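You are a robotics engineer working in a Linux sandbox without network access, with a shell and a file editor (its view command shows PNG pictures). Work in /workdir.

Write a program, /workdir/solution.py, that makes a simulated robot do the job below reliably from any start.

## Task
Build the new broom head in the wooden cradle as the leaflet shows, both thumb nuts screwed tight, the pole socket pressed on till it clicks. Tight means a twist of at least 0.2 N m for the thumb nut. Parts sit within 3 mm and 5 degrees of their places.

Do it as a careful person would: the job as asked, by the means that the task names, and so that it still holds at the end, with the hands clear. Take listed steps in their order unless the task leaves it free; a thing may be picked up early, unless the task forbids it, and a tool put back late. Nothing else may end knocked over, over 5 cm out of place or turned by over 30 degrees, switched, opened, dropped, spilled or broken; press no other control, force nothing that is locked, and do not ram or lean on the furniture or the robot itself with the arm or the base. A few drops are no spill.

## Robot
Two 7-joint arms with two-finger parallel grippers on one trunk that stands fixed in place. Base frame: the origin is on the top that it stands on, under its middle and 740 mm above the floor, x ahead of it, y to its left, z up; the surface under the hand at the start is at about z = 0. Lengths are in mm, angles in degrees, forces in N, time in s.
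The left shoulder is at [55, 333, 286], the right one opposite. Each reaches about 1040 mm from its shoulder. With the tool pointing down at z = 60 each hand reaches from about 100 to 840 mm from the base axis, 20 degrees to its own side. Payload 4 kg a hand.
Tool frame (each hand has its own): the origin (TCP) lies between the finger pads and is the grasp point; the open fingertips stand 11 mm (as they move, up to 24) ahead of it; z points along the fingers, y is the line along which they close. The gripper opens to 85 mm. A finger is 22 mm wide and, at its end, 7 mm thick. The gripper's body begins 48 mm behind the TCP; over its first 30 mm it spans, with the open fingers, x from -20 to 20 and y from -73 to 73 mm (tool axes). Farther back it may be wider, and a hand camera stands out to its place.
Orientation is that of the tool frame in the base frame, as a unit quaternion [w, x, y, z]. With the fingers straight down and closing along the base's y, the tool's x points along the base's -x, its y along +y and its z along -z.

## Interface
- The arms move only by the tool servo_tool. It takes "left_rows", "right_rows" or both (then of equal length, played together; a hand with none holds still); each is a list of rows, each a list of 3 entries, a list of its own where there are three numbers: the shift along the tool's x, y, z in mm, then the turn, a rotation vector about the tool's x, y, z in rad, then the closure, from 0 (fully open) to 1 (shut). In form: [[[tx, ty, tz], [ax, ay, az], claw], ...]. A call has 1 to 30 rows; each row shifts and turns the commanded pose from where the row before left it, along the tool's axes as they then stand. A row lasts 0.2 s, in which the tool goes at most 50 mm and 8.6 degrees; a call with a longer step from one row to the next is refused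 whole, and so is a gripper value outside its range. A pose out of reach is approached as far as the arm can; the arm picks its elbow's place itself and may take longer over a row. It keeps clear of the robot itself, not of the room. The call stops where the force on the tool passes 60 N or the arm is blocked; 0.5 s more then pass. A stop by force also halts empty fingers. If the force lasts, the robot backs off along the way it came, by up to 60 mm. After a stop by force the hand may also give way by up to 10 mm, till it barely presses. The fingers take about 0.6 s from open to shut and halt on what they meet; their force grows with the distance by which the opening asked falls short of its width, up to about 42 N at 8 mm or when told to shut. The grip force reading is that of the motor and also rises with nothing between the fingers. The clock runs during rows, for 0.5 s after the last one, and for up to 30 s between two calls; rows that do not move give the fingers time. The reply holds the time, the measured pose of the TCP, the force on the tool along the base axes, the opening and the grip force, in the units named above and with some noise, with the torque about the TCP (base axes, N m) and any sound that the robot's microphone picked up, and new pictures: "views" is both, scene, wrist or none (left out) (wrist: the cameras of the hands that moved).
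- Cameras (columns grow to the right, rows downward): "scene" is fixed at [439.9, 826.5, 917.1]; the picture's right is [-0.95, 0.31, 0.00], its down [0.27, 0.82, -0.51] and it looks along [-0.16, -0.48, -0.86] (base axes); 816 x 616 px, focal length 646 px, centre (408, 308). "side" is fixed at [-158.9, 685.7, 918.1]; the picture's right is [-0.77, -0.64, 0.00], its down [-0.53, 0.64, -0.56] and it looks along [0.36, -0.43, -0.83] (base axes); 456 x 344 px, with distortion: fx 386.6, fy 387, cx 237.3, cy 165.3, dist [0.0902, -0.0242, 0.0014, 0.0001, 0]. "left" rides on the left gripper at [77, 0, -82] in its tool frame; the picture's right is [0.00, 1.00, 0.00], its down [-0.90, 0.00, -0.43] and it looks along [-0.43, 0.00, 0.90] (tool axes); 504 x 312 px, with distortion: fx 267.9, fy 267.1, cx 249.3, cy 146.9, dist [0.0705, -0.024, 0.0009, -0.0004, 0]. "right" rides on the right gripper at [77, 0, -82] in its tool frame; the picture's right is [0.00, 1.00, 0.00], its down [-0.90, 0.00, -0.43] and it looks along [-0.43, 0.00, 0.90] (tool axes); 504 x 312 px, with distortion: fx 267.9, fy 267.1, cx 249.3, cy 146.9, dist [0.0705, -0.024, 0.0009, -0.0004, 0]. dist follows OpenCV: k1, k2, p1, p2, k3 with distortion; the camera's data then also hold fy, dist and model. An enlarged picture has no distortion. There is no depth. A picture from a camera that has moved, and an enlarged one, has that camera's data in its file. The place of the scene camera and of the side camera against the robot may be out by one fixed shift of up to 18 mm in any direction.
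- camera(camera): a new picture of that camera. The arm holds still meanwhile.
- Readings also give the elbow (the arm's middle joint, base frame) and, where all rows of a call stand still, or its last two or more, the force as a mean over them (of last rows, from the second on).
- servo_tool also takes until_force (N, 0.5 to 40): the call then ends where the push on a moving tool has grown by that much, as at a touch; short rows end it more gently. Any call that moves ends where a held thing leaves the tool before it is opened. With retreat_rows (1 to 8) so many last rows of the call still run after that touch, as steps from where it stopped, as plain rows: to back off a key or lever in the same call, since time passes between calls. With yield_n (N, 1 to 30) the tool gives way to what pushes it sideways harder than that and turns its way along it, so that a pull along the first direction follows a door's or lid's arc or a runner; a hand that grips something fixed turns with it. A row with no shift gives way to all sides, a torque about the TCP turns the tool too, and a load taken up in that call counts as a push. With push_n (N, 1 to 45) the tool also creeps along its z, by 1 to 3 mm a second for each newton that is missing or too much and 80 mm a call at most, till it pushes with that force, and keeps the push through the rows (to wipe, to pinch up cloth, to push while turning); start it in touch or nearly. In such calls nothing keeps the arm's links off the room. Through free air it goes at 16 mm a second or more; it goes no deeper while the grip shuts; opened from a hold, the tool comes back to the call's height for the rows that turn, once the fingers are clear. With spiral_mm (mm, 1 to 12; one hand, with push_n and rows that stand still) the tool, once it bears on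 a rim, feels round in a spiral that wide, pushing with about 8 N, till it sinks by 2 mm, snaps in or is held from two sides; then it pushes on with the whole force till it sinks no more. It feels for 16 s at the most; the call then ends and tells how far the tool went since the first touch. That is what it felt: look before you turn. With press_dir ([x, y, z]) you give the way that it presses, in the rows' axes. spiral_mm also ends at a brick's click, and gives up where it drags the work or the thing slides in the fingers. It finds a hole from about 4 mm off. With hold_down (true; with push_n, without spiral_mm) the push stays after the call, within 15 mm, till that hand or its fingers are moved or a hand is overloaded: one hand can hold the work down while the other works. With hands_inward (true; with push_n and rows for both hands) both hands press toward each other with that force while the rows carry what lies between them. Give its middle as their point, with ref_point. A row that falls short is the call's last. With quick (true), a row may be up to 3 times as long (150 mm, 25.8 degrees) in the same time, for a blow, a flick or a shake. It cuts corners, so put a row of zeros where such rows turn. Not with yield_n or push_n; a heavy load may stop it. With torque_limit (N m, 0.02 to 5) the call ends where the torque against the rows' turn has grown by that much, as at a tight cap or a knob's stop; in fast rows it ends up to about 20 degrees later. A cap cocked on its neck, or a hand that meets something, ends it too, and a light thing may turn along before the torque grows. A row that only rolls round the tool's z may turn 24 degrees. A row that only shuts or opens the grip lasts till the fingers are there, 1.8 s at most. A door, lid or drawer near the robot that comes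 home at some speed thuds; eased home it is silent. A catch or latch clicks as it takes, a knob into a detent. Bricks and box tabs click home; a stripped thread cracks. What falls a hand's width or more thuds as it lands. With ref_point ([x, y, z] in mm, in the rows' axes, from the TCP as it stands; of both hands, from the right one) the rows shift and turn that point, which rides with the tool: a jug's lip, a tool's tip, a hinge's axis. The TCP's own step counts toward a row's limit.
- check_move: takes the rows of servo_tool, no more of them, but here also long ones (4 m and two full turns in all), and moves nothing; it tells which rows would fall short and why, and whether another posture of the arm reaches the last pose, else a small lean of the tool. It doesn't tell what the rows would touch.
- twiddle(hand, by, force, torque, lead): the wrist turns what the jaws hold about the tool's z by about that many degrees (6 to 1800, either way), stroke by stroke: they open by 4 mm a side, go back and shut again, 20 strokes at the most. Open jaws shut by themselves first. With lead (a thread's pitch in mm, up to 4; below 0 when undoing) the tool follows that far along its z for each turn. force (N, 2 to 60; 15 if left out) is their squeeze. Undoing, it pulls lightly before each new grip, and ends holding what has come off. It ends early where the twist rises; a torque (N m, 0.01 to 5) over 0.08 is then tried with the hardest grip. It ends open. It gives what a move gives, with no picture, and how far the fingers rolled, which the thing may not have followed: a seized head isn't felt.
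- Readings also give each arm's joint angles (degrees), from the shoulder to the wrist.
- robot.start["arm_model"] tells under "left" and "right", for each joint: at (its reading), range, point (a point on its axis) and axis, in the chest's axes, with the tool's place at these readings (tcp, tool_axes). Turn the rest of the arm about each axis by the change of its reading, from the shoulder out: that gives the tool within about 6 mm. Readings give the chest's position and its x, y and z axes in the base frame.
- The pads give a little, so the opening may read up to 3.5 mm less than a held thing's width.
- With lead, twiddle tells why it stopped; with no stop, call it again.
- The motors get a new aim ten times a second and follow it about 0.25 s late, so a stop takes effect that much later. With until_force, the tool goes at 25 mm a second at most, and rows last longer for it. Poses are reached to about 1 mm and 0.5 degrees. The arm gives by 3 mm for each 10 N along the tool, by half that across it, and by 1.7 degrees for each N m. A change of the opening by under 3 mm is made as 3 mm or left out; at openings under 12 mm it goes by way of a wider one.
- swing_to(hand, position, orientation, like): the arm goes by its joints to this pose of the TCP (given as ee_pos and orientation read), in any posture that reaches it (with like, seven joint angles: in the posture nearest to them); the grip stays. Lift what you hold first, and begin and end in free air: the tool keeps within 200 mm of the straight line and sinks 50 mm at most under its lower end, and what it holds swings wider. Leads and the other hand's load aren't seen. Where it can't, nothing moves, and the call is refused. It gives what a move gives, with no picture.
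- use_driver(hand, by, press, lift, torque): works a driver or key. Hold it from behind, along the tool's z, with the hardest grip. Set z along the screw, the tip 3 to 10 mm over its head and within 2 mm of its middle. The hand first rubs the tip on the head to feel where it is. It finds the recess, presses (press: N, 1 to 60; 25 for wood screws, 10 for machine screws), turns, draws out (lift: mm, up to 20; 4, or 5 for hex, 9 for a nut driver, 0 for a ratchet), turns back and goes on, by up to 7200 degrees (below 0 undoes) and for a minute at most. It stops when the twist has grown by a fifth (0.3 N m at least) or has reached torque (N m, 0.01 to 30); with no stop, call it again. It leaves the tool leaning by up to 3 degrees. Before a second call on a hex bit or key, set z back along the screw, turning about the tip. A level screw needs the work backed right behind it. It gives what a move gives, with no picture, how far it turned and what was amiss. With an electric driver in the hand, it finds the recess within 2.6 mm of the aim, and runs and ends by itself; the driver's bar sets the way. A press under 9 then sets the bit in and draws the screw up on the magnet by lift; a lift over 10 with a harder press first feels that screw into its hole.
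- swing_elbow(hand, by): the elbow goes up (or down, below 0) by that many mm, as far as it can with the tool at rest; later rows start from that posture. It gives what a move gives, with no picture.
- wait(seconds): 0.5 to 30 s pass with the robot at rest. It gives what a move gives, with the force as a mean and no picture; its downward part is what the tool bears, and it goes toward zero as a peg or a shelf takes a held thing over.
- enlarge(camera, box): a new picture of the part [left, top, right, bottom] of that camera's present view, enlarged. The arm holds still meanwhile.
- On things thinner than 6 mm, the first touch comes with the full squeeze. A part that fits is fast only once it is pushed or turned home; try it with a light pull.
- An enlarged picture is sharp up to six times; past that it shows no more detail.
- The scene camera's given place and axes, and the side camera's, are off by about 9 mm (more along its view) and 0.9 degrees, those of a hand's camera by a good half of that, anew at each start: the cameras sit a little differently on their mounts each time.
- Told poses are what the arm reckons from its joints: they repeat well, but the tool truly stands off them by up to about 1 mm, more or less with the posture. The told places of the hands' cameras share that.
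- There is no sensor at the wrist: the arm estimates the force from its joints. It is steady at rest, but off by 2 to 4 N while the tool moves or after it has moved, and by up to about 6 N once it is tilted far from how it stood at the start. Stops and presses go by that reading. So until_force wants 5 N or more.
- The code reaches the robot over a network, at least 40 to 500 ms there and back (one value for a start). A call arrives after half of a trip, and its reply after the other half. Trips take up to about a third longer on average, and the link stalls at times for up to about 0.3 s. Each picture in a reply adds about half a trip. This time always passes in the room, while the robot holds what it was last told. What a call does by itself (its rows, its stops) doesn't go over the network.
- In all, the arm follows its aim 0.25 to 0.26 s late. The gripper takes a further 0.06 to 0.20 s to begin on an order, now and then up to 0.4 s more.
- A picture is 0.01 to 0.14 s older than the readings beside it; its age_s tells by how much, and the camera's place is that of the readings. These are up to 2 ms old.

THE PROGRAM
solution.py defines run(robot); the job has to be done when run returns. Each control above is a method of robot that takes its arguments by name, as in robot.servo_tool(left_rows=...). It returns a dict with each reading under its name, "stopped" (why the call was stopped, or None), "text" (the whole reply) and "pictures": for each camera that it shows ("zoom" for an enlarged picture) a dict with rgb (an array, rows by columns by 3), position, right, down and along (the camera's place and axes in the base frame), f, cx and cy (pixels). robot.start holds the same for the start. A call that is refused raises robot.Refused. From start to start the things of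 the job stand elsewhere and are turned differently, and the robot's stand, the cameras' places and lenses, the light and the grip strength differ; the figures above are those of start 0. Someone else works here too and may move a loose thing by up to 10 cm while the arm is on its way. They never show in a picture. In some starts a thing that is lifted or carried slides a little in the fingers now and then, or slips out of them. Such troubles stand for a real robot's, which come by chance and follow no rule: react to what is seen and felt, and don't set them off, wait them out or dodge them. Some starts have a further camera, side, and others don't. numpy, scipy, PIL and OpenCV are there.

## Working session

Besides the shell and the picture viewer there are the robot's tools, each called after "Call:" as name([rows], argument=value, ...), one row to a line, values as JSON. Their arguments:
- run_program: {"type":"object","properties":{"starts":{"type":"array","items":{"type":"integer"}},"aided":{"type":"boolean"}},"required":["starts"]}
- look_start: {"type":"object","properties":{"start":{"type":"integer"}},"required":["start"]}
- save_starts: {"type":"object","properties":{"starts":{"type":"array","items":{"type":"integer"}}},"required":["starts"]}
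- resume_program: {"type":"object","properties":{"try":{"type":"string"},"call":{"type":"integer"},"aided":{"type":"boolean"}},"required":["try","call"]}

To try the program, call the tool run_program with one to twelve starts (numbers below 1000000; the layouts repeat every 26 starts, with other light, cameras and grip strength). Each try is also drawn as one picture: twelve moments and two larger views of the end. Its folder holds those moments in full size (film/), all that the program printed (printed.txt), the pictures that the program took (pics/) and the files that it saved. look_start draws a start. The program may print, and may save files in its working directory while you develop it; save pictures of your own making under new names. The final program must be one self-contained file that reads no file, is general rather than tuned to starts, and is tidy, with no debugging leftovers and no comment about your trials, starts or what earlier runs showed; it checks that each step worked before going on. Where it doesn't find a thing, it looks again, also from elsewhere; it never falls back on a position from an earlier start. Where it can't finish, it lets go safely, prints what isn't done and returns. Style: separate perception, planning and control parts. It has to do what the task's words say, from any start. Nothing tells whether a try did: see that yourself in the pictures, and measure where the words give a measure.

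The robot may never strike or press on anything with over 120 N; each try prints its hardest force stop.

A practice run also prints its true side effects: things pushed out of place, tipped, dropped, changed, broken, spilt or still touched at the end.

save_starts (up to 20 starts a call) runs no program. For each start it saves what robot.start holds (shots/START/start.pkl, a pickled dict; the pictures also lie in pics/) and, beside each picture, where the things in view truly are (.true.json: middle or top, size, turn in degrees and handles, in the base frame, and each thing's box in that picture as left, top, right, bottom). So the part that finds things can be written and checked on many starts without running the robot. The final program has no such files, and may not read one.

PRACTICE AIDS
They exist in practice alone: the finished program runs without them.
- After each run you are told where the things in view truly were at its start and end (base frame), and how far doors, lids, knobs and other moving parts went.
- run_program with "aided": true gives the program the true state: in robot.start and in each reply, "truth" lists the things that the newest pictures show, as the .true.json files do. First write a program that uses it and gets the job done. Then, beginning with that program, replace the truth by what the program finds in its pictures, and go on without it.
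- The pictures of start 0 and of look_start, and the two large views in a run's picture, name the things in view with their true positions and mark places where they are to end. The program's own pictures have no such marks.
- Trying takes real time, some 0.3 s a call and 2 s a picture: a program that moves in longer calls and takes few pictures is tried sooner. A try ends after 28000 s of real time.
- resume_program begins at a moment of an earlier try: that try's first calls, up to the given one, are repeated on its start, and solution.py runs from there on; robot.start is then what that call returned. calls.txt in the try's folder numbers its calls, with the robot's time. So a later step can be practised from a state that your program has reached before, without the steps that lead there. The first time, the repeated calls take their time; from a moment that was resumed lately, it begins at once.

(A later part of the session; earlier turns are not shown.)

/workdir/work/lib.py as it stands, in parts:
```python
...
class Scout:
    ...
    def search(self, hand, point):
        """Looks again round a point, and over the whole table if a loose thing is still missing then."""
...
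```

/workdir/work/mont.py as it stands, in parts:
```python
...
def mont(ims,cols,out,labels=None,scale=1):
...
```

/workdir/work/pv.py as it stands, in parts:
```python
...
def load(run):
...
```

```bash
cd /workdir; cat src/40_control.py src/50_scout.py src/60_job.py
```

```text
# ======================================================================================
# Control
# ======================================================================================

def closure_for(width):
    return float(np.clip(1 - width / 85, 0, 1))


class Arm:
    """Moves one arm and keeps track of its commanded pose."""

    def __init__(self, robot, readings, hand):
        self.robot, self.readings, self.hand = robot, readings, hand
        self.aim = self.measured
        self.closure = 0.0
        self.held_width = None

    @property
    def measured(self):
        rotation = Rotation.from_quat(np.roll(self.readings[self.hand + "_orientation"], -1))
        return pose_of(rotation.as_matrix(), self.readings[self.hand + "_ee_pos"])

    @property
    def joints(self):
        return np.array(self.readings[self.hand + "_joint angles"])

    @property
    def width(self):
        return self.readings[self.hand + "_gripper_width"]

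    def _call(self, control, **arguments):
        reply = getattr(self.robot, control)(**arguments)
        self.readings.update(reply)
        if reply["stopped"]:
            self.aim = self.measured
        if self.held_width and self.width < self.held_width - 4:
            self.aim, self.held_width = self.measured, None
            raise Dropped("the part slipped out of the fingers")
        return reply

    def swing(self, pose, joints):
        quaternion = np.roll(Rotation.from_matrix(pose[:3, :3]).as_quat(), 1)
        reply = self._call("swing_to", hand=self.hand, position=pose[:3, 3].tolist(),
                           orientation=quaternion.tolist(), like=joints.tolist())
        if not reply["stopped"]:
            self.aim = pose
        return reply

    def move(self, pose, speed=100.0, rest=0, **options):
        """Goes straight to a pose, at a speed in mm/s."""
        distance, angle = difference(self.aim, pose)
        count = int(max(1, np.ceil(distance / (speed * 0.2)), np.ceil(angle / 6)))
        step = step_of(inverse(self.aim) @ pose) / count
        spin = Rotation.from_rotvec(step[3:])
        rows = [[(spin ** -i).apply(step[:3]).tolist(), step[3:].tolist(), self.closure] for i in range(count)]
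        rows += [[[0, 0, 0], [0, 0, 0], self.closure]] * rest
        for first in range(0, len(rows), 30):
            reply = self._call("servo_tool", **{self.hand + "_rows": rows[first:first + 30]}, **options)
            if reply["stopped"]:
                return reply
        self.aim = self.measured if "push_n" in options else pose
        return reply

    def home_in(self, pose, **options):
        """Goes to a pose from where the tool is measured to be, which takes out the drift of earlier moves."""
        self.aim = self.measured
        return self.move(pose, **options)

    def touch_down(self, pose):
        """Goes down to a little under a pose, or until it touches."""
        if self.measured[2, 3] - pose[2, 3] > 20:
            if self.home_in(raised(pose, 16), speed=20, until_force=6)["stopped"]:
                return
        self.home_in(raised(pose, -3), speed=10, until_force=6)

    def feel_round(self):
        """Presses down and goes round in a spiral till the held part sinks in."""
        self.move(self.aim, rest=2, push_n=10, spiral_mm=3.5, press_dir=(-self.aim[2, :3]).tolist())

    def grip(self, width):
        self.held_width = None
        if self.closure != closure_for(width):
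            self.closure = closure_for(width)
            self.move(self.aim)

    def screw(self, degrees, torque, lead):
        reply = self._call("twiddle", hand=self.hand, by=degrees, force=20, torque=torque, lead=lead)
        self.aim, self.closure = self.measured, closure_for(self.width)
        return reply

    def picture(self, box=None):
        if box is None:
            return self.robot.camera(camera=self.hand)["pictures"][self.hand]
        return self.robot.enlarge(camera=self.hand, box=box)["pictures"]["zoom"]


class Rig:
    """Both arms, moved along planned ways."""

    def __init__(self, robot, world):
        self.robot = robot
        readings = dict(robot.start)
        self.arms = {hand: Arm(robot, readings, hand) for hand in HANDS}
        self.planner = Planner(robot.start, world)
        self.loads = {hand: np.zeros((0, 4)) for hand in HANDS}

    def balls(self, hand):
        return np.r_[hand_balls(self.arms[hand].width), self.loads[hand]]

    def surroundings(self, hand, without=()):
        return self.planner.surroundings(hand, self.arms[other_hand(hand)].joints, without)

    def travel(self, hand, goals):
        """Swings to the first goal (tool pose, joint angles) that there is a way to, and returns its index."""
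        arm, chain = self.arms[hand], self.planner.chains[hand]
        for index, (pose, joints) in enumerate(goals[:8]):
            for _ in range(6):
                way = self.planner.way(hand, arm.joints, joints, self.balls(hand), self.surroundings(hand))
                if way is None:
                    break
                try:
                    for waypoint in way:
                        last = waypoint is way[-1]
                        reply = arm.swing(pose if last else chain.place(waypoint)[0][0], waypoint)
                        if reply["stopped"]:
                            raise Trouble(f"the {hand} arm was stopped on its way: {reply['stopped']}")
                        if not last and np.abs(arm.joints - waypoint).max() > 12:
                            break
                    else:
                        return index
                except self.robot.Refused:
                    break
        raise NoWay(f"no way was found for the {hand} arm")

    def ranked(self, hand, poses):
        """The best posture for each of the poses that can be reached, the easiest first."""
        balls, surroundings, goals = self.balls(hand), self.surroundings(hand), []
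        for pose in poses:
            cost, joints = self.planner.postures(hand, [pose], balls, surroundings, least_gap=12)
            if len(cost):
                cost = cost + np.abs(joints - self.arms[hand].joints).max(1) / 90
                goals.append((cost.min(), pose, joints[cost.argmin()]))
        return [goal[1:] for goal in sorted(goals, key=lambda goal: goal[0])]

    def park(self, hand):
        if np.abs(self.arms[hand].joints - PARKED)[:6].max() > 25:
            self.travel(hand, [(self.planner.chains[hand].place(PARKED)[0][0], PARKED)])


def camera_pose(eye, target, heading):
    """The tool pose that looks from eye at target, with the top of the picture toward a heading."""
    along = unit(np.subtract(target, eye))
    right = unit(np.cross(along, turn("z", heading)[:3, 0]))
    return pose_of(np.c_[right, np.cross(along, right), along], eye) @ inverse(CAMERA_MOUNT)


# ======================================================================================
# Looking round
# ======================================================================================

COUNTS = {"leaflet": 1, "carton": 1, "cradle": 1, "frame": 1, "cover": 1, "strip": 1, "block": 4, "socket": 1,
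          "nut": 2}
# Stations (eye, target) for looking over the table; y counts toward the hand's own side.
FIRST_STATIONS = [((340, 130, 520), (450, 100, 0)), ((340, 230, 520), (370, 490, 0)), ((400, 230, 500), (200, 260, 0))]
FURTHER_STATIONS = [((300, 20, 480), (200, 60, 0)), ((300, 330, 480), (520, 330, 0)), ((380, 280, 480), (230, 560, 0))]
LEAST_SUPPORT = 0.35


class Scout:
    """Takes the hand cameras round the table and keeps the world up to date."""

    def __init__(self, rig, world):
        self.rig, self.world = rig, world
        self.cameras = {hand: Camera() for hand in HANDS}

    def _view(self, hand, picture):
        arm, other = self.rig.arms[hand], self.rig.arms[other_hand(hand)]
        robot = np.r_[MAST_BALLS, self.rig.planner.body(hand, arm.joints)[:15],
                      self.rig.planner.body(other.hand, other.joints)] * (1, 1, 1, 0.9)
        if arm.measured[2, 3] > 265:
            self.cameras[hand].learn_cast(picture["rgb"])
        return View(picture, self.cameras[hand], arm.measured, arm.width, robot)

    def view(self, hand):
        return self._view(hand, self.rig.arms[hand].picture())

    def zoom(self, hand, whole, points, margin):
        """An enlarged view of points that show in the whole view just taken."""
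        box = whole.box_round(points, margin)
        if box[2] - box[0] > 0.8 * whole.size[0]:
            return whole
        return View(self.rig.arms[hand].picture(box), whole.camera, whole.tool, self.rig.arms[hand].width, whole.robot)

    def view_from(self, hand, poses):
        """The view from the easiest of the tool poses in a list, or no view where none can be reached."""
        self.rig.park(other_hand(hand))
        try:
            self.rig.travel(hand, self.rig.ranked(hand, poses))
        except NoWay:
            return []
        return [self.view(hand)]

    # ---- The whole table

    def overlook(self, stations, views):
        """Adds views from the stations to the given ones, and widens the known table by what they show."""
        for hand, side in zip(HANDS, (1, -1)):
            for station in stations:
                eye, target = np.multiply(station, (1, side, 1))
                views += self.view_from(hand, [camera_pose(eye, target, heading)
                                               for heading in (0, 25, -25, 155, 180, 205)])
            back, left, right = table_extent(views)
            self.world.back = max(self.world.back, back - 25)
            self.world.left, self.world.right = max(self.world.left, left - 80), min(self.world.right, right + 80)
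        return views

    def take_stock(self, views, bounds=None):
        """Adds the missing things that the views show, and returns the kinds that are still missing."""
        world = self.world
        for kind, count in COUNTS.items():
            known = [thing for thing in world.things if thing.kind in COUNTS]
            if len(world.all(kind)) < count:
                found = identify(kind, views, bounds or world.bounds, known, count - len(world.all(kind)))
                world.things += found
                if found and kind + " holder" in SHAPES and not world.all(kind + " holder"):
                    world.things.append(holder_of(kind + " holder", found, views))
        return [kind for kind, count in COUNTS.items() if len(world.all(kind)) < count]

    def calibrate(self, hand, overviews):
        """Turns the hand over the empty cradle to learn how its camera sits, and returns the new views."""
        cradle, views = self.world.all("cradle")[0], []
        for heading, along, height in [(-135, 0, 250), (-45, 0, 160), (45, 0, 250), (135, 0, 160),
                                       (90, 70, 200), (-90, -70, 200)]:
            for extra in (0, 60, 140):
                pose = cradle.pose @ shift(along, 0, height + extra) @ turn("z", heading) @ DOWN
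                found = self.view_from(hand, [pose @ turn("x", lean) for lean in (0, -12, 12)])
                views += found
                if found:
                    break
        earlier = [view for view in overviews if view.camera is self.cameras[hand]]
        if calibrate(views + earlier, cradle, self.world.besides(cradle)) < 0.5:
            raise Trouble(f"the {hand} camera could not be calibrated on the cradle")
        return views

    def survey(self):
        """Finds all the things on the table and calibrates both cameras."""
        views = [self._view(hand, self.rig.robot.start["pictures"][hand]) for hand in HANDS]
        if self.take_stock(self.overlook(FIRST_STATIONS, views)):
            self.world.things = []
            self.take_stock(self.overlook(FURTHER_STATIONS, views))
        if not (self.world.all("cradle") and self.world.all("leaflet")):
            raise Trouble("the cradle and the leaflet were not both found")
        self.world.floor = 0.0
        for hand in HANDS[::-1]:
            views += self.calibrate(hand, views)
        self.world.things = self.world.all("cradle")
        self.take_stock(views)

    # ---- Single things

    def inspect(self, hand, thing):
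        """Refines the pose of a thing in front of the hand; False where it is not seen there."""
        whole, others = self.view(hand), self.world.besides(thing)
        guesses = [Thing(thing.kind, thing.pose)]
        if thing.kind == "socket":
            guesses.append(Thing(thing.kind, shift(*thing.middle) @ turn("z", 180) @ shift(*-thing.middle) @ thing.pose))
        close = self.zoom(hand, whole, thing.corners, 12)
        for guess in guesses:
            fit(guess, [whole], [6, 6, 0, 0, 0, 0 if thing.kind == "nut" else 5], others)
            guess.score = fit(guess, [close], [1.5, 1.5, 0, 0, 0, 0 if thing.kind == "nut" else 2], others)
        best = max(guesses, key=lambda guess: guess.score)
        thing.score = best.score
        if best.score > LEAST_SUPPORT:
            thing.pose = best.pose
        return best.score > LEAST_SUPPORT

    def look_round(self, hand, point, distance, lean, count):
        """Yields views of a point from up to count sides."""
        bearing = np.degrees(np.arctan2(*(self.rig.planner.chains[hand].shoulder - point)[1::-1]))
        for side in (60, -60, 180, 0, 120, -120):
            if count:
                eyes = [(heading, point + distance * (turn("z", heading) @ turn("y", lean))[:3, 2])
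                        for heading in bearing + side + np.array([0, -20, 20])]
                for view in self.view_from(hand, [camera_pose(eye, point, heading + roll) for heading, eye in eyes
                                                  for roll in (0, 45, -45, 90, -90, 180)]):
                    count -= 1
                    yield view

    def examine(self, hand, thing):
        """Measures the place of a seated thing, its height too, from two sides."""
        views = [self.zoom(hand, whole, thing.corners, 14) for whole in self.look_round(hand, thing.middle, 260, 45, 2)]
        thing.score = fit(thing, views, [3, 3, 12, 0, 0, 0], self.world.besides(thing))
        return thing.score > LEAST_SUPPORT

    def search(self, hand, point):
        """Looks again round a point, and over the whole table if a loose thing is still missing then."""
        world = self.world
        views = list(self.look_round(hand, np.r_[point[:2], 0], 430, 20, 3))
        for thing in [thing for kind in SEATS for thing in world.loose(kind)]:
            if np.linalg.norm(thing.middle[:2] - point[:2]) < 200:
                world.things.remove(thing)
        x0, x1, y0, y1 = world.bounds
        bounds = max(x0, point[0] - 260), min(x1, point[0] + 260), max(y0, point[1] - 260), min(y1, point[1] + 260)
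        if set(self.take_stock(views, bounds)) & set(SEATS):
            self.take_stock(self.overlook(FIRST_STATIONS + FURTHER_STATIONS, views))

    def line_up(self, hand, thing, held, base):
        """Measures how a thing sits in the hand (its pose in the tool frame) and where the part under it is."""
        whole = self.view(hand)
        thing.pose = whole.tool @ held
        close = self.zoom(hand, whole, thing.corners, 12)
        pivot = whole.tool @ shift(z=10)
        thing.score = fit(thing, [close], [5, 0, 5, 0, 5, 0], [], pivot)
        if base is not None:
            base.score = fit(base, [whole], [2, 2, 0, 0, 0, 0.7], self.world.besides(base))
        return inverse(whole.tool) @ thing.pose


# ======================================================================================
# The job
# ======================================================================================


class Builder:
    """Puts the broom head together, part by part."""

    def __init__(self, robot):
        self.world = World(robot.start)
        self.rig = Rig(robot, self.world)
        self.scout = Scout(self.rig, self.world)
        self.hand = HANDS[0]
        self.focus = np.array([350.0, 0.0, 0.0])

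    def base_of(self, kind):
        return self.world.all(SEATS[kind][0])[0]

    def seat(self, kind, place):
        return self.base_of(kind).pose @ shift(*place)

    def approach(self, thing, transfer):
        """Brings the open hand in front of a thing and looks; False where the thing is not as it was known."""
        hand, known = transfer.hand, thing.pose
        self.rig.park(other_hand(hand))
        self.rig.arms[hand].grip(85)
        self.rig.travel(hand, [(known @ transfer.grasp @ shift(z=-LOOK_BACK), transfer.joints)])
        self.hand = hand
        if not self.scout.inspect(hand, thing):
            raise Trouble(f"the {thing.kind} is not where it was")
        distance, angle = difference(known, thing.pose)
        return distance < 12 and angle < 12

    def pick(self, thing, transfer):
        """Takes and lifts the thing in front of the hand, and returns its pose in the tool frame."""
        arm, tool = self.rig.arms[transfer.hand], thing.pose @ transfer.grasp
        arm.closure = closure_for(opening_for(transfer.width))
        arm.move(tool @ shift(z=-45))
        arm.move(tool @ shift(z=-30), speed=40)
        if arm.home_in(tool, speed=25, until_force=10)["stopped"]:
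            raise Trouble(f"the fingers met something on their way to the {thing.kind}")
        arm.grip(0)
        if abs(arm.width - transfer.width) > 3.5:
            raise Trouble(f"the fingers did not close on the {thing.kind}")
        arm.held_width = arm.width
        slip = step_of(inverse(arm.measured) @ tool) * (1, 0, 1, 0, 1, 0)
        held = motion(slip) @ inverse(transfer.grasp)
        arm.move(raised(arm.aim, 35), speed=50)
        arm.move(raised(arm.aim, lifted(thing, transfer.grasp, self.world)[2, 3] - arm.aim[2, 3]))
        return held

    def carry_to(self, hand, thing, held, goals):
        """Takes the held thing over the easiest of the goal poses, and returns that one."""
        arm, balls = self.rig.arms[hand], thing.shape.balls()
        self.world.things.remove(thing)
        self.rig.loads[hand] = np.c_[carry(held, balls[:, :3]), balls[:, 3]]
        options = []
        for goal in goals:
            tool = goal @ inverse(held)
            costs, joints = landing_postures(self.rig.planner, hand, thing.kind, tool, arm.width,
                                             self.rig.surroundings(hand))
            if len(costs):
                costs = costs + np.abs(joints - arm.joints).max(1) / 120
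                options.append((costs.min(), goal, hover(thing.kind, tool), joints[costs.argmin()]))
        options.sort(key=lambda option: option[0])
        try:
            return options[self.rig.travel(hand, [option[2:] for option in options])][1]
        finally:
            self.world.things.append(thing)
            self.rig.loads[hand] = np.zeros((0, 4))

    def lower(self, arm, tool, depth):
        """Lowers the held part into a seat of this depth, and feels round for the way in where it meets a rim."""
        arm.move(raised(tool, depth + 16))
        arm.move(raised(tool, depth + 5), speed=30)
        felt = False
        for _ in range(4):
            arm.touch_down(shift(*(arm.measured - tool)[:2, 3]) @ tool if felt else tool)
            if arm.measured[2, 3] - tool[2, 3] < 2.5:
                return
            arm.feel_round()
            felt = True
        raise Trouble("the part did not go into its place")

    def release(self, hand):
        arm = self.rig.arms[hand]
        arm.grip(opening_for(arm.width))
        arm.move(arm.aim @ shift(z=-35), speed=60)
        arm.closure = 0.0
        arm.move(arm.aim @ shift(z=35 - LOOK_BACK))

    def hand_costs(self):
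        return {hand: 0.0 if hand == self.hand else 0.7 for hand in HANDS}

    def bring(self, kind, place):
        """One go at taking a loose part to its place; returns the part once it is there."""
        seats = seat_variants(kind, self.seat(kind, place))
        plans = [(thing, *plan_move(self.rig.planner, thing, seats, self.hand_costs()))
                 for thing in self.world.loose(kind)]
        if not any(plan[1] for plan in plans):
            raise NoWay(f"no {kind} was found that a hand can take")
        thing, transfers, goals = min((plan for plan in plans if plan[1]), key=lambda plan: plan[1][0].cost)
        transfer = transfers[0]
        self.focus = thing.middle
        if not self.approach(thing, transfer):
            return None
        hand, arm = transfer.hand, self.rig.arms[transfer.hand]
        held = self.pick(thing, transfer)
        goal = self.carry_to(hand, thing, held, goals)
        if goals is seats:
            on_base = inverse(self.base_of(kind).pose) @ goal
            self.scout.line_up(hand, thing, held, None if kind == "frame" else self.base_of(kind))
            goal = self.base_of(kind).pose @ on_base
        self.lower(arm, goal @ inverse(held), SEAT_DEPTH[kind])
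        thing.pose = arm.measured @ held
        thing.pose[2, 3] = goal[2, 3]
        self.release(hand)
        self.scout.inspect(hand, thing)
        thing.seated = goals is seats
        return thing if thing.seated else None

    def install(self, kind, place):
        for _ in range(6):
            try:
                thing = self.bring(kind, place)
                if thing:
                    return thing
            except Trouble as trouble:
                if isinstance(trouble, Dropped):
                    self.focus = self.rig.arms[self.hand].measured[:3, 3]
                self.release(self.hand)
                self.scout.search(self.hand, self.focus)
        raise Trouble(f"the {kind} could not be put in its place")

    def get_over(self, thing, height, width):
        """Brings a hand straight over a seated thing, and returns the arm and its pose at this height on the thing."""
        hand, tool, joints = plan_upright(self.rig.planner, thing, height, width, self.hand_costs())
        self.approach(thing, Transfer(0, hand, inverse(thing.pose) @ tool, width, joints))
        tool[:2, 3] = thing.pose[:2, 3]
        arm = self.rig.arms[hand]
        arm.closure = closure_for(width)
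        arm.move(raised(tool, 35))
        arm.move(raised(tool, 22), speed=40)
        return arm, tool

    def tighten(self, nut):
        arm, tool = self.get_over(nut, 27, 42)
        arm.home_in(tool, speed=25, until_force=10)
        for _ in range(6):
            if arm.screw(1800, 0.4, 1)["stopped"]:
                break
        self.release(arm.hand)
        self.scout.examine(arm.hand, nut)

    def press(self, socket):
        arm, tool = self.get_over(socket, 60 + fingertip(0), 0)
        arm.touch_down(tool)
        for force in (25, 45):
            if "snap" in arm.move(arm.aim, rest=10, push_n=force)["text"]:
                break
        arm.move(raised(arm.aim, 40))
        self.release(arm.hand)
        self.scout.examine(arm.hand, socket)

    def build(self):
        self.scout.survey()
        for kind, (_, places) in SEATS.items():
            for place in places[len([thing for thing in self.world.all(kind) if thing.seated]):]:
                thing = self.install(kind, place)
                if kind == "nut":
                    self.tighten(thing)
                elif kind == "socket":
                    self.press(thing)
        for hand in HANDS:
            self.rig.park(hand)


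def run(robot):
    Builder(robot).build()
```

```bash
cd /workdir; cat work/dev.py work/hooks.py work/exp0.py work/ev.py work/pv.py work/ms.py; ls runs
```

```text
# ---- dev wrapper
import pickle, time
np.set_printoptions(precision=1, suppress=True, linewidth=200)
LOG = []; STATES = {}; VERBOSE = globals().get('VERBOSE', 0); RESUME = globals().get('RESUME'); B = []; NOTE = open('notes.txt', 'w')
KINDS = {'slotted frame':'frame','bristle block':'block','squeegee strip':'strip','head cover':'cover','thumb nut':'nut','pole socket':'socket'}
def note(*a):
    print(f'[{len(LOG)-1}]', *a, file=NOTE, flush=True)
def _state():
    b = B[0]; w = b.world
    return dict(things=[(t.kind, t.pose.copy(), t.seated) for t in w.things], room=(w.left, w.right, w.back, w.floor), hand=b.hand,
                cams={h: (c.correction.copy(), np.median(c.table_pixels, axis=0)[None] if len(c.table_pixels) else c.table_pixels) for h, c in b.scout.cameras.items()},
                arms={h: (a.aim.copy(), a.closure) for h, a in b.rig.arms.items()})
class Rec:
    def __init__(s, r):
        s.r = r; s.start = r.start; s.Refused = r.Refused; s.t0 = time.time()
        if RESUME:
            L, S = pickle.load(open(f'/workdir/runs/{RESUME[0]}/log.pkl', 'rb')); LOG.extend(L[:RESUME[1] + 1]); STATES.update({k: v for k, v in S.items() if k <= RESUME[1]})
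            s.start = dict(L[0][2])
            for n, k, o in LOG[1:]: s.start.update({a: b for a, b in o.items() if a != 'pictures'})
            s.state = S[RESUME[1] + 1]
        else: LOG.append(('start', {}, r.start))
    def __getattr__(s, n):
        def f(**k):
            st = _state() if B else None
            try: o = getattr(s.r, n)(**k)
            except s.Refused as e:
                note('   REFUSED', n, {a: np.round(b, 2) for a, b in k.items() if a in ('position', 'like')}, e); raise
            STATES[len(LOG)] = st; LOG.append((n, k, o))
            if 'clock' in o:
                h = k.get('hand', 'left' if 'left_rows' in k else 'right')
                extra = [l for l in o['text'].split('\n') if not l.startswith(('left', 'right', 'clock', 'chest', 'stops so', 'stopped'))]
                odd = o['stopped'] and 'as much as was asked' not in o['stopped'] and 'it sank and' not in o['stopped']; extra = [e for e in extra if 'since the first' not in e]
                if VERBOSE or odd or extra:
                    note(f"   {o['clock']:.0f}s/{time.time()-s.t0:.0f} {n[:5]} {h[0]}", o[h + '_ee_pos'], 'w', o[h + '_gripper_width'], 'j7', o[h + '_joint angles'][6], 'F%s M%s' % (o[h + '_ft_force'], o[h + '_moment']),
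                      {a: b for a, b in k.items() if a in ('until_force', 'push_n', 'spiral_mm')} or '', (o['stopped'] or '')[:160], *extra)
            return o
        return f
def _wrap(cls, name, show):
    if not hasattr(cls, name): return
    f = getattr(cls, name)
    def g(self, *a, **k):
        pre = show(self, a, None, None)
        try: r = f(self, *a, **k)
        except Trouble as e: note(name, 'TROUBLE', e); raise
        note(name, show(self, a, r, pre)); return r
    setattr(cls, name, g)
def _st(T): return (step_of(T) * [1, 1, 1, 57.3, 57.3, 57.3]).round(1)
def _true(t):
    for n, k, o in LOG[:-4:-1]:
        c = [np.array(x['centre']) - t.middle for x in o.get('truth', []) if KINDS.get(x['name']) == t.kind]
        if c: return f' TRUE-EST {min(c, key=np.linalg.norm)}'
    return ''
_init = Builder.__init__
def _binit(s, robot):
    _init(s, robot); B.append(s)
    if RESUME:
        st = robot.state; s.hand = st['hand']; w = s.world; w.left, w.right, w.back, w.floor = st['room']
        for k, p, seated in st['things']: w.things.append(Thing(k, p)); w.things[-1].seated = seated
        for h in HANDS:
            s.scout.cameras[h].correction, s.scout.cameras[h].table_pixels = st['cams'][h]
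            s.rig.arms[h].aim, s.rig.arms[h].closure = st['arms'][h]
        s.scout.survey = lambda: None
Builder.__init__ = _binit
#HOOKS
_run = run
def run(robot):
    try: _run(Rec(robot))
    finally: pickle.dump((LOG, STATES), open('log.pkl', 'wb'))
def _s_inspect(s, a, r, pre):
    t = a[1]
    if pre is None: return t.pose.copy()
    return f'{t.kind} {a[0][0]} {r} sup {t.score:.2f} mid {t.middle} moved {_st(inverse(pre) @ t.pose)}' + _true(t)
def _s_line(s, a, r, pre):
    if pre is None: return (a[3].pose.copy() if a[3] is not None else np.eye(4))
    t = Thing(a[1].kind, s.rig.arms[a[0]].measured @ a[2])
    return f'{a[1].kind} sup {a[1].score:.2f} slid {_st(shift(z=-10) @ r @ inverse(a[2]) @ shift(z=10))}' + (f' base {a[3].score:.2f} {_st(inverse(pre) @ a[3].pose)}' if a[3] is not None else '') + _true(t)
def _s_touch(s, a, r, pre):
    return 1 if pre is None else f'err {s.measured[:3,3]-a[0][:3,3]} F {s.readings[s.hand+"_ft_force"]}'
_wrap(Scout, 'inspect', _s_inspect); _wrap(Scout, 'line_up', _s_line); _wrap(Arm, 'touch_down', _s_touch)
_wrap(Scout, 'take_stock', lambda s, a, r, pre: 1 if pre is None else f'missing {r} ' + ' '.join(f'{t.kind[:2]}{t.score:.2f}' for t in s.world.things))
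_wrap(Builder, 'pick', lambda s, a, r, pre: 1 if pre is None else f'{a[1].hand} cost {a[1].cost:.1f} tilt {slant((a[0].pose @ a[1].grasp)[:3,2]):.0f} w {s.rig.arms[a[1].hand].width} t {s.rig.arms["left"].readings["clock"]:.0f}')

_wrap(Scout, 'examine', _s_inspect); _wrap(Builder, 'bring', lambda s, a, r, pre: 1 if pre is None else '-----')
def _verbose(cls, name):
    f = getattr(cls, name)
    def g(*a, **k):
        global VERBOSE
        v = VERBOSE; VERBOSE = 1
        try: return f(*a, **k)
        finally: VERBOSE = v
    setattr(cls, name, g)
if globals().get('TALK'): _verbose(Builder, 'press'); _verbose(Builder, 'tighten')
if globals().get('SKIP_NUTS'): Builder.tighten = lambda s, n: None
_wrap(Arm, 'feel_round', lambda s, a, r, pre: s.measured if pre is None else f'{s.measured[:3,3]-pre[:3,3]}')
SKIP_NUTS = 1
"""events of a run: troubles, stops, jumps of things in the truth"""
import sys,re,pickle,numpy as np
for r in sys.argv[1:]:
    print('==',r)
    for l in open(f'/workdir/runs/{r}/notes.txt'):
        m=re.search(r'TRUE-EST \[(.*)\]',l)
        big=m and np.abs(np.array(m[1].split(),float)).max()>1.9
        if big or re.search('TROUBLE|heard|stopped|REFUSED|False|feel_round|missing \[.\w',l): print(l.strip()[:260])
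import sys,pickle,glob,time,json
sys.path.insert(0,'/workdir/work')
from lib import *
import lib
from mont import mont
np.set_printoptions(precision=2,suppress=True,linewidth=170)
KIND={'slotted frame':'frame','bristle block':'block','squeegee strip':'strip','head cover':'cover','thumb nut':'nut','pole socket':'socket','bristle holder':'block holder','strip holder':'strip holder','leaflet':'leaflet','refill carton':'carton'}
def load(run):
    L=pickle.load(open(glob.glob(f'/workdir/runs/{run}/log.pkl')[0],'rb'));L,S=L if isinstance(L,tuple) else (L,{});st=L[0][2]
    world=World(st);pl=Planner(st,world);cams={h:Camera() for h in HANDS};R=dict(st);views=[];truth={}
    for i,(n,k,o) in enumerate(L):
        R.update(o)
        for t in o.get('truth',[]): truth.setdefault((t['name'],tuple(t['centre'])),t)
        for c,p in o.get('pictures',{}).items():
            h=k['camera'] if c=='zoom' else c
            if h not in HANDS: continue
            tool=pose_of(Rotation.from_quat(np.roll(R[h+'_orientation'],-1)).as_matrix(),R[h+'_ee_pos'])
            if c!='zoom': cams[h].learn_cast(p['rgb'])
            oh=other_hand(h)
            v=View(p,cams[h],tool,R[h+'_gripper_width'],np.r_[MAST_BALLS,pl.body(h,R[h+'_joint angles'])[:15],pl.body(oh,R[oh+'_joint angles'])]*[1,1,1,.9]);v.i=i;v.hand=h;v.rgb=p['rgb'];v.zoom=c=='zoom';v.w=R[h+'_gripper_width'];v.truth=o.get('truth',[]);views.append(v)
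            if S.get(i):
                v.things=[]
                for kk,pp,se in S[i]['things']: v.things.append(Thing(kk,pp));v.things[-1].seated=se
                cams[h].correction=S[max(S)]['cams'][h][0]
    return L,views,[t for t in truth.values() if t['name'] in KIND]
def draw(v,things,sc=1,gain=1.2,gamma=1,mask=False):
    im=255*(v.rgb[...,::-1]/255.*gain).clip(0,1)**gamma
    if mask: im[...,2]=np.where(v.mask()>.5,im[...,2],im[...,2]*.5+90)
    im=cv2.resize(im.astype(np.uint8),None,fx=sc,fy=sc,interpolation=cv2.INTER_CUBIC)
    for t in things:
        e=Edges(v,t,[o for o in things if o is not t],0)
        if not len(e.points): continue
        off,w=e.nearest(np.zeros(len(e.points)),1.)
        for a,b in zip(e.pixels,w): 
            x,y=int(a[0]*sc),int(a[1]*sc);im[y:y+1+(sc>1),x:x+1+(sc>1)]=(0,255,255) if b>.4 else(0,0,255)
    return im
def yaw(T,kind=''): 
    a=T[:3,2] if kind=='socket' else T[:3,0]
    return np.degrees(np.arctan2(a[1],a[0]))
import sys,glob
sys.path.insert(0,'/workdir/work')
from mont import mont
import cv2
# ms.py cols scale glob...
fs=[]
for g in sys.argv[3:]: fs+=sorted(glob.glob('/workdir/runs/'+g))
ims=[cv2.imread(f) for f in fs]; ims=[cv2.resize(i,(504,312)) if i.shape[0]!=312 else i for i in ims]
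mont(ims,int(sys.argv[1]),'/workdir/work/m.png',[f.split('/')[-3][9:]+':'+f.split('/')[-1][:-4] for f in fs],float(sys.argv[2]))
002_start0
003_start0
004_start0
005_start0
006_start0
007_start0
008_start0
008_start1
009_start12
009_start13
009_start16
009_start17
009_start19
009_start2
009_start3
009_start4
009_start5
009_start8
010_start12
010_start3
010_start4
011_start3
012_start4
013_start4
014_start0
014_start1
014_start2
014_start5
014_start6
```

```bash
cd /workdir; ls runs/014_start2 runs/014_start2/film; cat runs/014_start2/notes.txt | cut -c1-220
```

```text
runs/014_start2:
calls.txt
film
film.png
log.pkl
notes.txt
pics
printed.txt
solution.py

runs/014_start2/film:
00_0s.png
01_27s.png
02_53s.png
03_84s.png
04_109s.png
05_141s.png
06_195s.png
07_230s.png
08_296s.png
09_403s.png
10_472s.png
11_590s.png
[16] take_stock missing [] le0.22 ca0.18 cr0.29 fr0.22 co0.23 st0.27 st0.00 bl0.24 bl0.20 bl0.17 bl0.15 bl0.00 so0.26 nu0.33 nu0.24
[45] take_stock missing [] cr0.29 le0.28 ca0.25 fr0.54 co0.42 st0.36 st0.00 bl0.36 bl0.35 bl0.34 bl0.33 bl0.00 so0.47 nu0.61 nu0.57
[47] inspect frame l True sup 0.83 mid [398.7 385.9  24.5] moved [-0.1  1.3  0.   0.  -0.  -0. ] TRUE-EST [0.3 0.1 0.5]
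[53] pick left cost 1.8 tilt 15 w 56.2 t 142
[55] line_up frame sup 0.74 slid [ 1.8  0.   6.2 -0.   1.2  0. ] TRUE-EST [ 0.5  0.3 -6.3]
[58] touch_down err [ 0.4 -0.1  5.6] F [-2.4, 1.1, -1.1]
[59] feel_round [-0.7 -1.1 -2.5]
[60] touch_down err [0.  0.3 3. ] F [-2.9, -0.6, 1.8]
[61] feel_round [ 0.3  1.2 -1.7]
[62] touch_down err [-0.2 -0.1  1.3] F [-0.8, 0.2, 1.2]
[66] inspect frame l True sup 0.79 mid [299.7 310.2  98.5] moved [ 0.1  0.  -0.  -0.   0.   0.3] TRUE-EST [ 0.3 -0.2  0.5]
[66] bring -----
[69] inspect strip l True sup 0.78 mid [353.2 682.3  49.9] moved [ 0.6  0.3 -0.   0.   0.  -0.3] TRUE-EST [-1.2 -0.3  0.1]
[75] pick left cost 0.2 tilt 0 w 9.4 t 203
[78] line_up strip sup 0.75 slid [ 5.  -0.   3.9  0.  -1.3  0. ] base 0.77 [ 0.2 -0.5  0.   0.  -0.  -0. ] TRUE-EST [-0.1 -0.5 -0.5]
[82] touch_down err [0.2 0.1 0.9] F [-2.7, -2.0, 0.3]
[87] inspect strip l True sup 0.83 mid [300.4 309.5  63.3] moved [-1.1 -0.2  0.  -0.   0.   0. ] TRUE-EST [0.6 0.5 0.7]
[87] bring -----
[90] inspect block l True sup 0.90 mid [257.1 633.8  49.8] moved [ 0.2  0.3  0.  -0.   0.  -0.3] TRUE-EST [-0.1  0.2  0.2]
[96] pick left cost 0.0 tilt 0 w 10.1 t 234
[99] line_up block sup 0.81 slid [ 1.7 -0.   7.2  0.  -2.7 -0. ] base 0.83 [ 0.2 -0.1  0.  -0.   0.   0.3] TRUE-EST [ 0.5 -0.3 -7.3]
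[103] touch_down err [-0.1 -0.1  7.4] F [-2.0, -0.1, -0.9]
[104] feel_round [ 0.5 -2.4 -0.5]
[105] touch_down err [-0.2  0.   6.8] F [-1.6, 0.3, 0.6]
[106] feel_round [-3.2  3.9  0.2]
[107] touch_down err [ 0.1 -0.1  6.8] F [-3.1, -2.8, 0.5]
[108] feel_round [ 0.2 -3.8  0. ]
[109] touch_down err [0.1 0.1 6.7] F [-1.4, 1.4, 0.5]
[110] feel_round [-0.2  4.1 -0.1]
[110] bring TROUBLE the part did not go into its place
[119] take_stock missing [] cr0.29 le0.28 ca0.25 co0.42 st0.00 bl0.00 so0.47 nu0.61 nu0.57 fr0.83 st0.83 bl0.81 bl0.40 bl0.39 bl0.36
[122] inspect block l True sup 0.45 mid [318.4 261.  173.1] moved [-3.  -1.9 -0.1 -0.   0.   0.3] TRUE-EST [  -3.4    5.  -109.1]
[126] pick TROUBLE the fingers did not close on the block
[126] bring TROUBLE the fingers did not close on the block
[135] take_stock missing [] cr0.29 le0.28 ca0.25 co0.42 st0.00 bl0.00 fr0.83 st0.83 bl0.40 bl0.39 bl0.36 bl0.24 so0.50 nu0.65 nu0.62
[138] inspect block l True sup 0.87 mid [201.3 626.9  49.8] moved [-0.1  0.2  0.  -0.  -0.  -0. ] TRUE-EST [-0.3  0.1  0.2]
[144] pick left cost 0.0 tilt 0 w 10.1 t 341
[147] line_up block sup 0.78 slid [ 0.   0.   0.6 -0.  -0.   0. ] base 0.83 [ 1.   1.5 -0.   0.  -0.  -0.3] TRUE-EST [ 0.8 -0.4 -0.2]
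[150] touch_down err [ 2.1 -0.6 87.6] F [-2.3, 1.0, 1.9]
[151] feel_round [ 0.4  2.3 -0.1]
[152] touch_down err [ 0.2  0.1 87.6] F [-2.2, -2.9, 3.0]
[153] feel_round [0.6 2.4 0. ]
[154] touch_down err [ 0.   0.  87.7] F [-2.4, 0.3, 1.5]
[155] feel_round [ 0.7  2.2 -0.3]
[156] touch_down err [ 0.5  0.1 87.4] F [-4.9, -0.2, 1.3]
[157] feel_round [0.4 2.2 0. ]
[157] bring TROUBLE the part did not go into its place
[159]    423s/680 servo l [321.0, 276.0, 236.3] w 25.6 j7 -101.0 F[-2.2, -0.1, -2.2] M[0.12, -0.31, 0.04]   heard: thud
[166] take_stock missing [] cr0.29 le0.28 ca0.25 co0.42 st0.00 bl0.00 fr0.83 st0.83 bl0.24 so0.50 nu0.65 nu0.62 bl0.78 bl0.46 bl0.35
[169] inspect block l True sup 0.51 mid [318.8 264.3 179.6] moved [-0.1 -1.5  0.   0.  -0.  -0.2]
[173] pick TROUBLE the fingers did not close on the block
[173] bring TROUBLE the fingers did not close on the block
[182] take_stock missing [] cr0.29 le0.28 ca0.25 co0.42 st0.00 bl0.00 fr0.83 st0.83 bl0.46 bl0.35 bl0.22 bl0.15 so0.48 nu0.63 nu0.48
[185] inspect block l True sup 0.89 mid [269.7 534.9  49.8] moved [ 0.4 -0.3  0.  -0.   0.   0.1]
[191] pick left cost 0.0 tilt 0 w 10.1 t 472
[195] line_up block sup 0.71 slid [-1.8  0.   1.9 -0.   0.3  0. ] base 0.80 [ 0.4 -0.4  0.   0.  -0.  -0.1]
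[198] touch_down err [ 2.   0.1 87. ] F [-1.0, -0.4, 2.0]
[199] feel_round [ 1.2  1.5 -0.3]
[200] touch_down err [ 0.1  0.2 86.8] F [-1.3, -0.4, 0.9]
[201] feel_round [-0.9  1.8  0.1]
[202] touch_down err [-0.1  0.5 87. ] F [-2.3, -1.0, -1.5]
[203] feel_round [-2.1  0.7 -0.3]
[204] touch_down err [-0.2  0.7 86.8] F [-1.2, -0.3, 0.6]
[205] feel_round [ 2.   1.7 -0.1]
[205] bring TROUBLE the part did not go into its place
[214] take_stock missing [] cr0.29 le0.28 ca0.25 co0.42 st0.00 bl0.00 fr0.80 st0.83 bl0.22 bl0.15 so0.48 nu0.63 nu0.48 bl0.71 bl0.38
[217] inspect block l True sup 0.58 mid [318.6 263.2 178.2] moved [-0.8 -4.1  0.1  0.   0.   0.3]
[221] pick TROUBLE the fingers did not close on the block
[221] bring TROUBLE the fingers did not close on the block
[230] take_stock missing [] cr0.29 le0.28 ca0.25 co0.42 st0.00 bl0.00 fr0.80 st0.83 bl0.38 bl0.11 bl0.10 bl0.09 so0.48 nu0.62 nu0.51
```

View /workdir/start0/pics/000_scene.png

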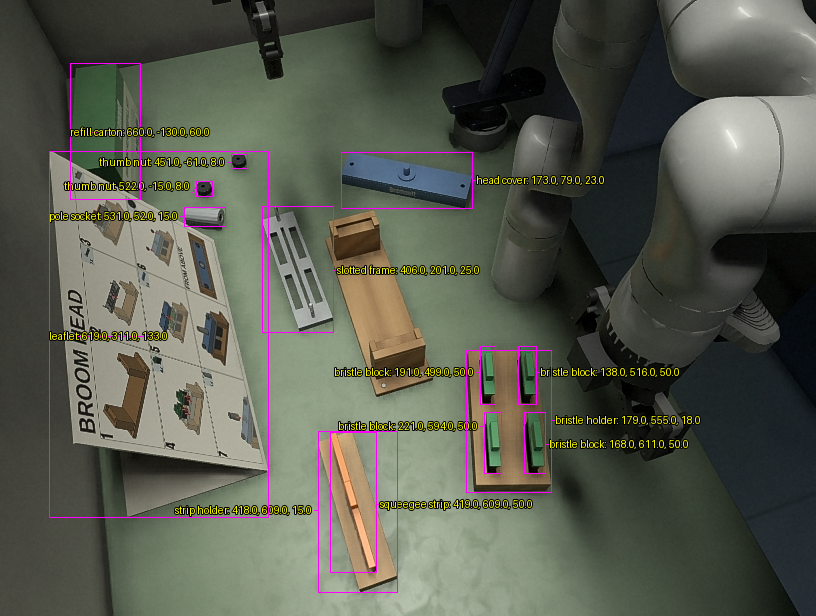

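```bash
cd /workdir/work; cat mont.py | head -20; cat > ih.py <<'E'
from pv import *
import re
ims=[];lab=[]
for run in sys.argv[1:]:
    L,views,_=load(run)
    for l in open(f'/workdir/runs/{run}/notes.txt'):
        m=re.match(r'\[(\d+)\] line_up (\w+)',l)
        if m:
            i=int(m[1]); v=[v for v in views if v.i<=i and not v.zoom][-1]
            ims.append((255*(v.rgb[...,::-1]/255.)**0.7).astype(np.uint8)); lab.append(f'{run[9:]} {i} {m[2]} '+re.search(r'slid (\[.*?\])',l)[1])
mont(ims[:12],3,'/workdir/work/m.png',lab,1)
E
python3 ih.py 014_start5 014_start0
```

```text
import cv2,sys,numpy as np,glob
def mont(ims,cols,out,labels=None,scale=1):
    ims=[cv2.imread(i) if isinstance(i,str) else i for i in ims]
    if scale!=1: ims=[cv2.resize(i,None,fx=scale,fy=scale,interpolation=cv2.INTER_AREA if scale<1 else cv2.INTER_CUBIC) for i in ims]
    h=max(i.shape[0] for i in ims);w=max(i.shape[1] for i in ims)
    rows=(len(ims)+cols-1)//cols
    M=np.zeros((rows*h,cols*w,3),np.uint8)
    for k,i in enumerate(ims):
        M[k//cols*h:k//cols*h+i.shape[0],k%cols*w:k%cols*w+i.shape[1]]=i
        if labels: cv2.putText(M,str(labels[k]),(k%cols*w+4,k//cols*h+16),0,.55,(0,255,255),1)
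    cv2.imwrite(out,M)
if __name__=='__main__':
    run=sys.argv[1];cols=int(sys.argv[2]);fs=[]
    for a in sys.argv[3:]: fs+=sorted(glob.glob(f'runs/{run}*/pics/{int(a):03d}_*.png'))
    mont(fs,cols,'work/m.png',[f.split('/')[-1][:-4] for f in fs])
```

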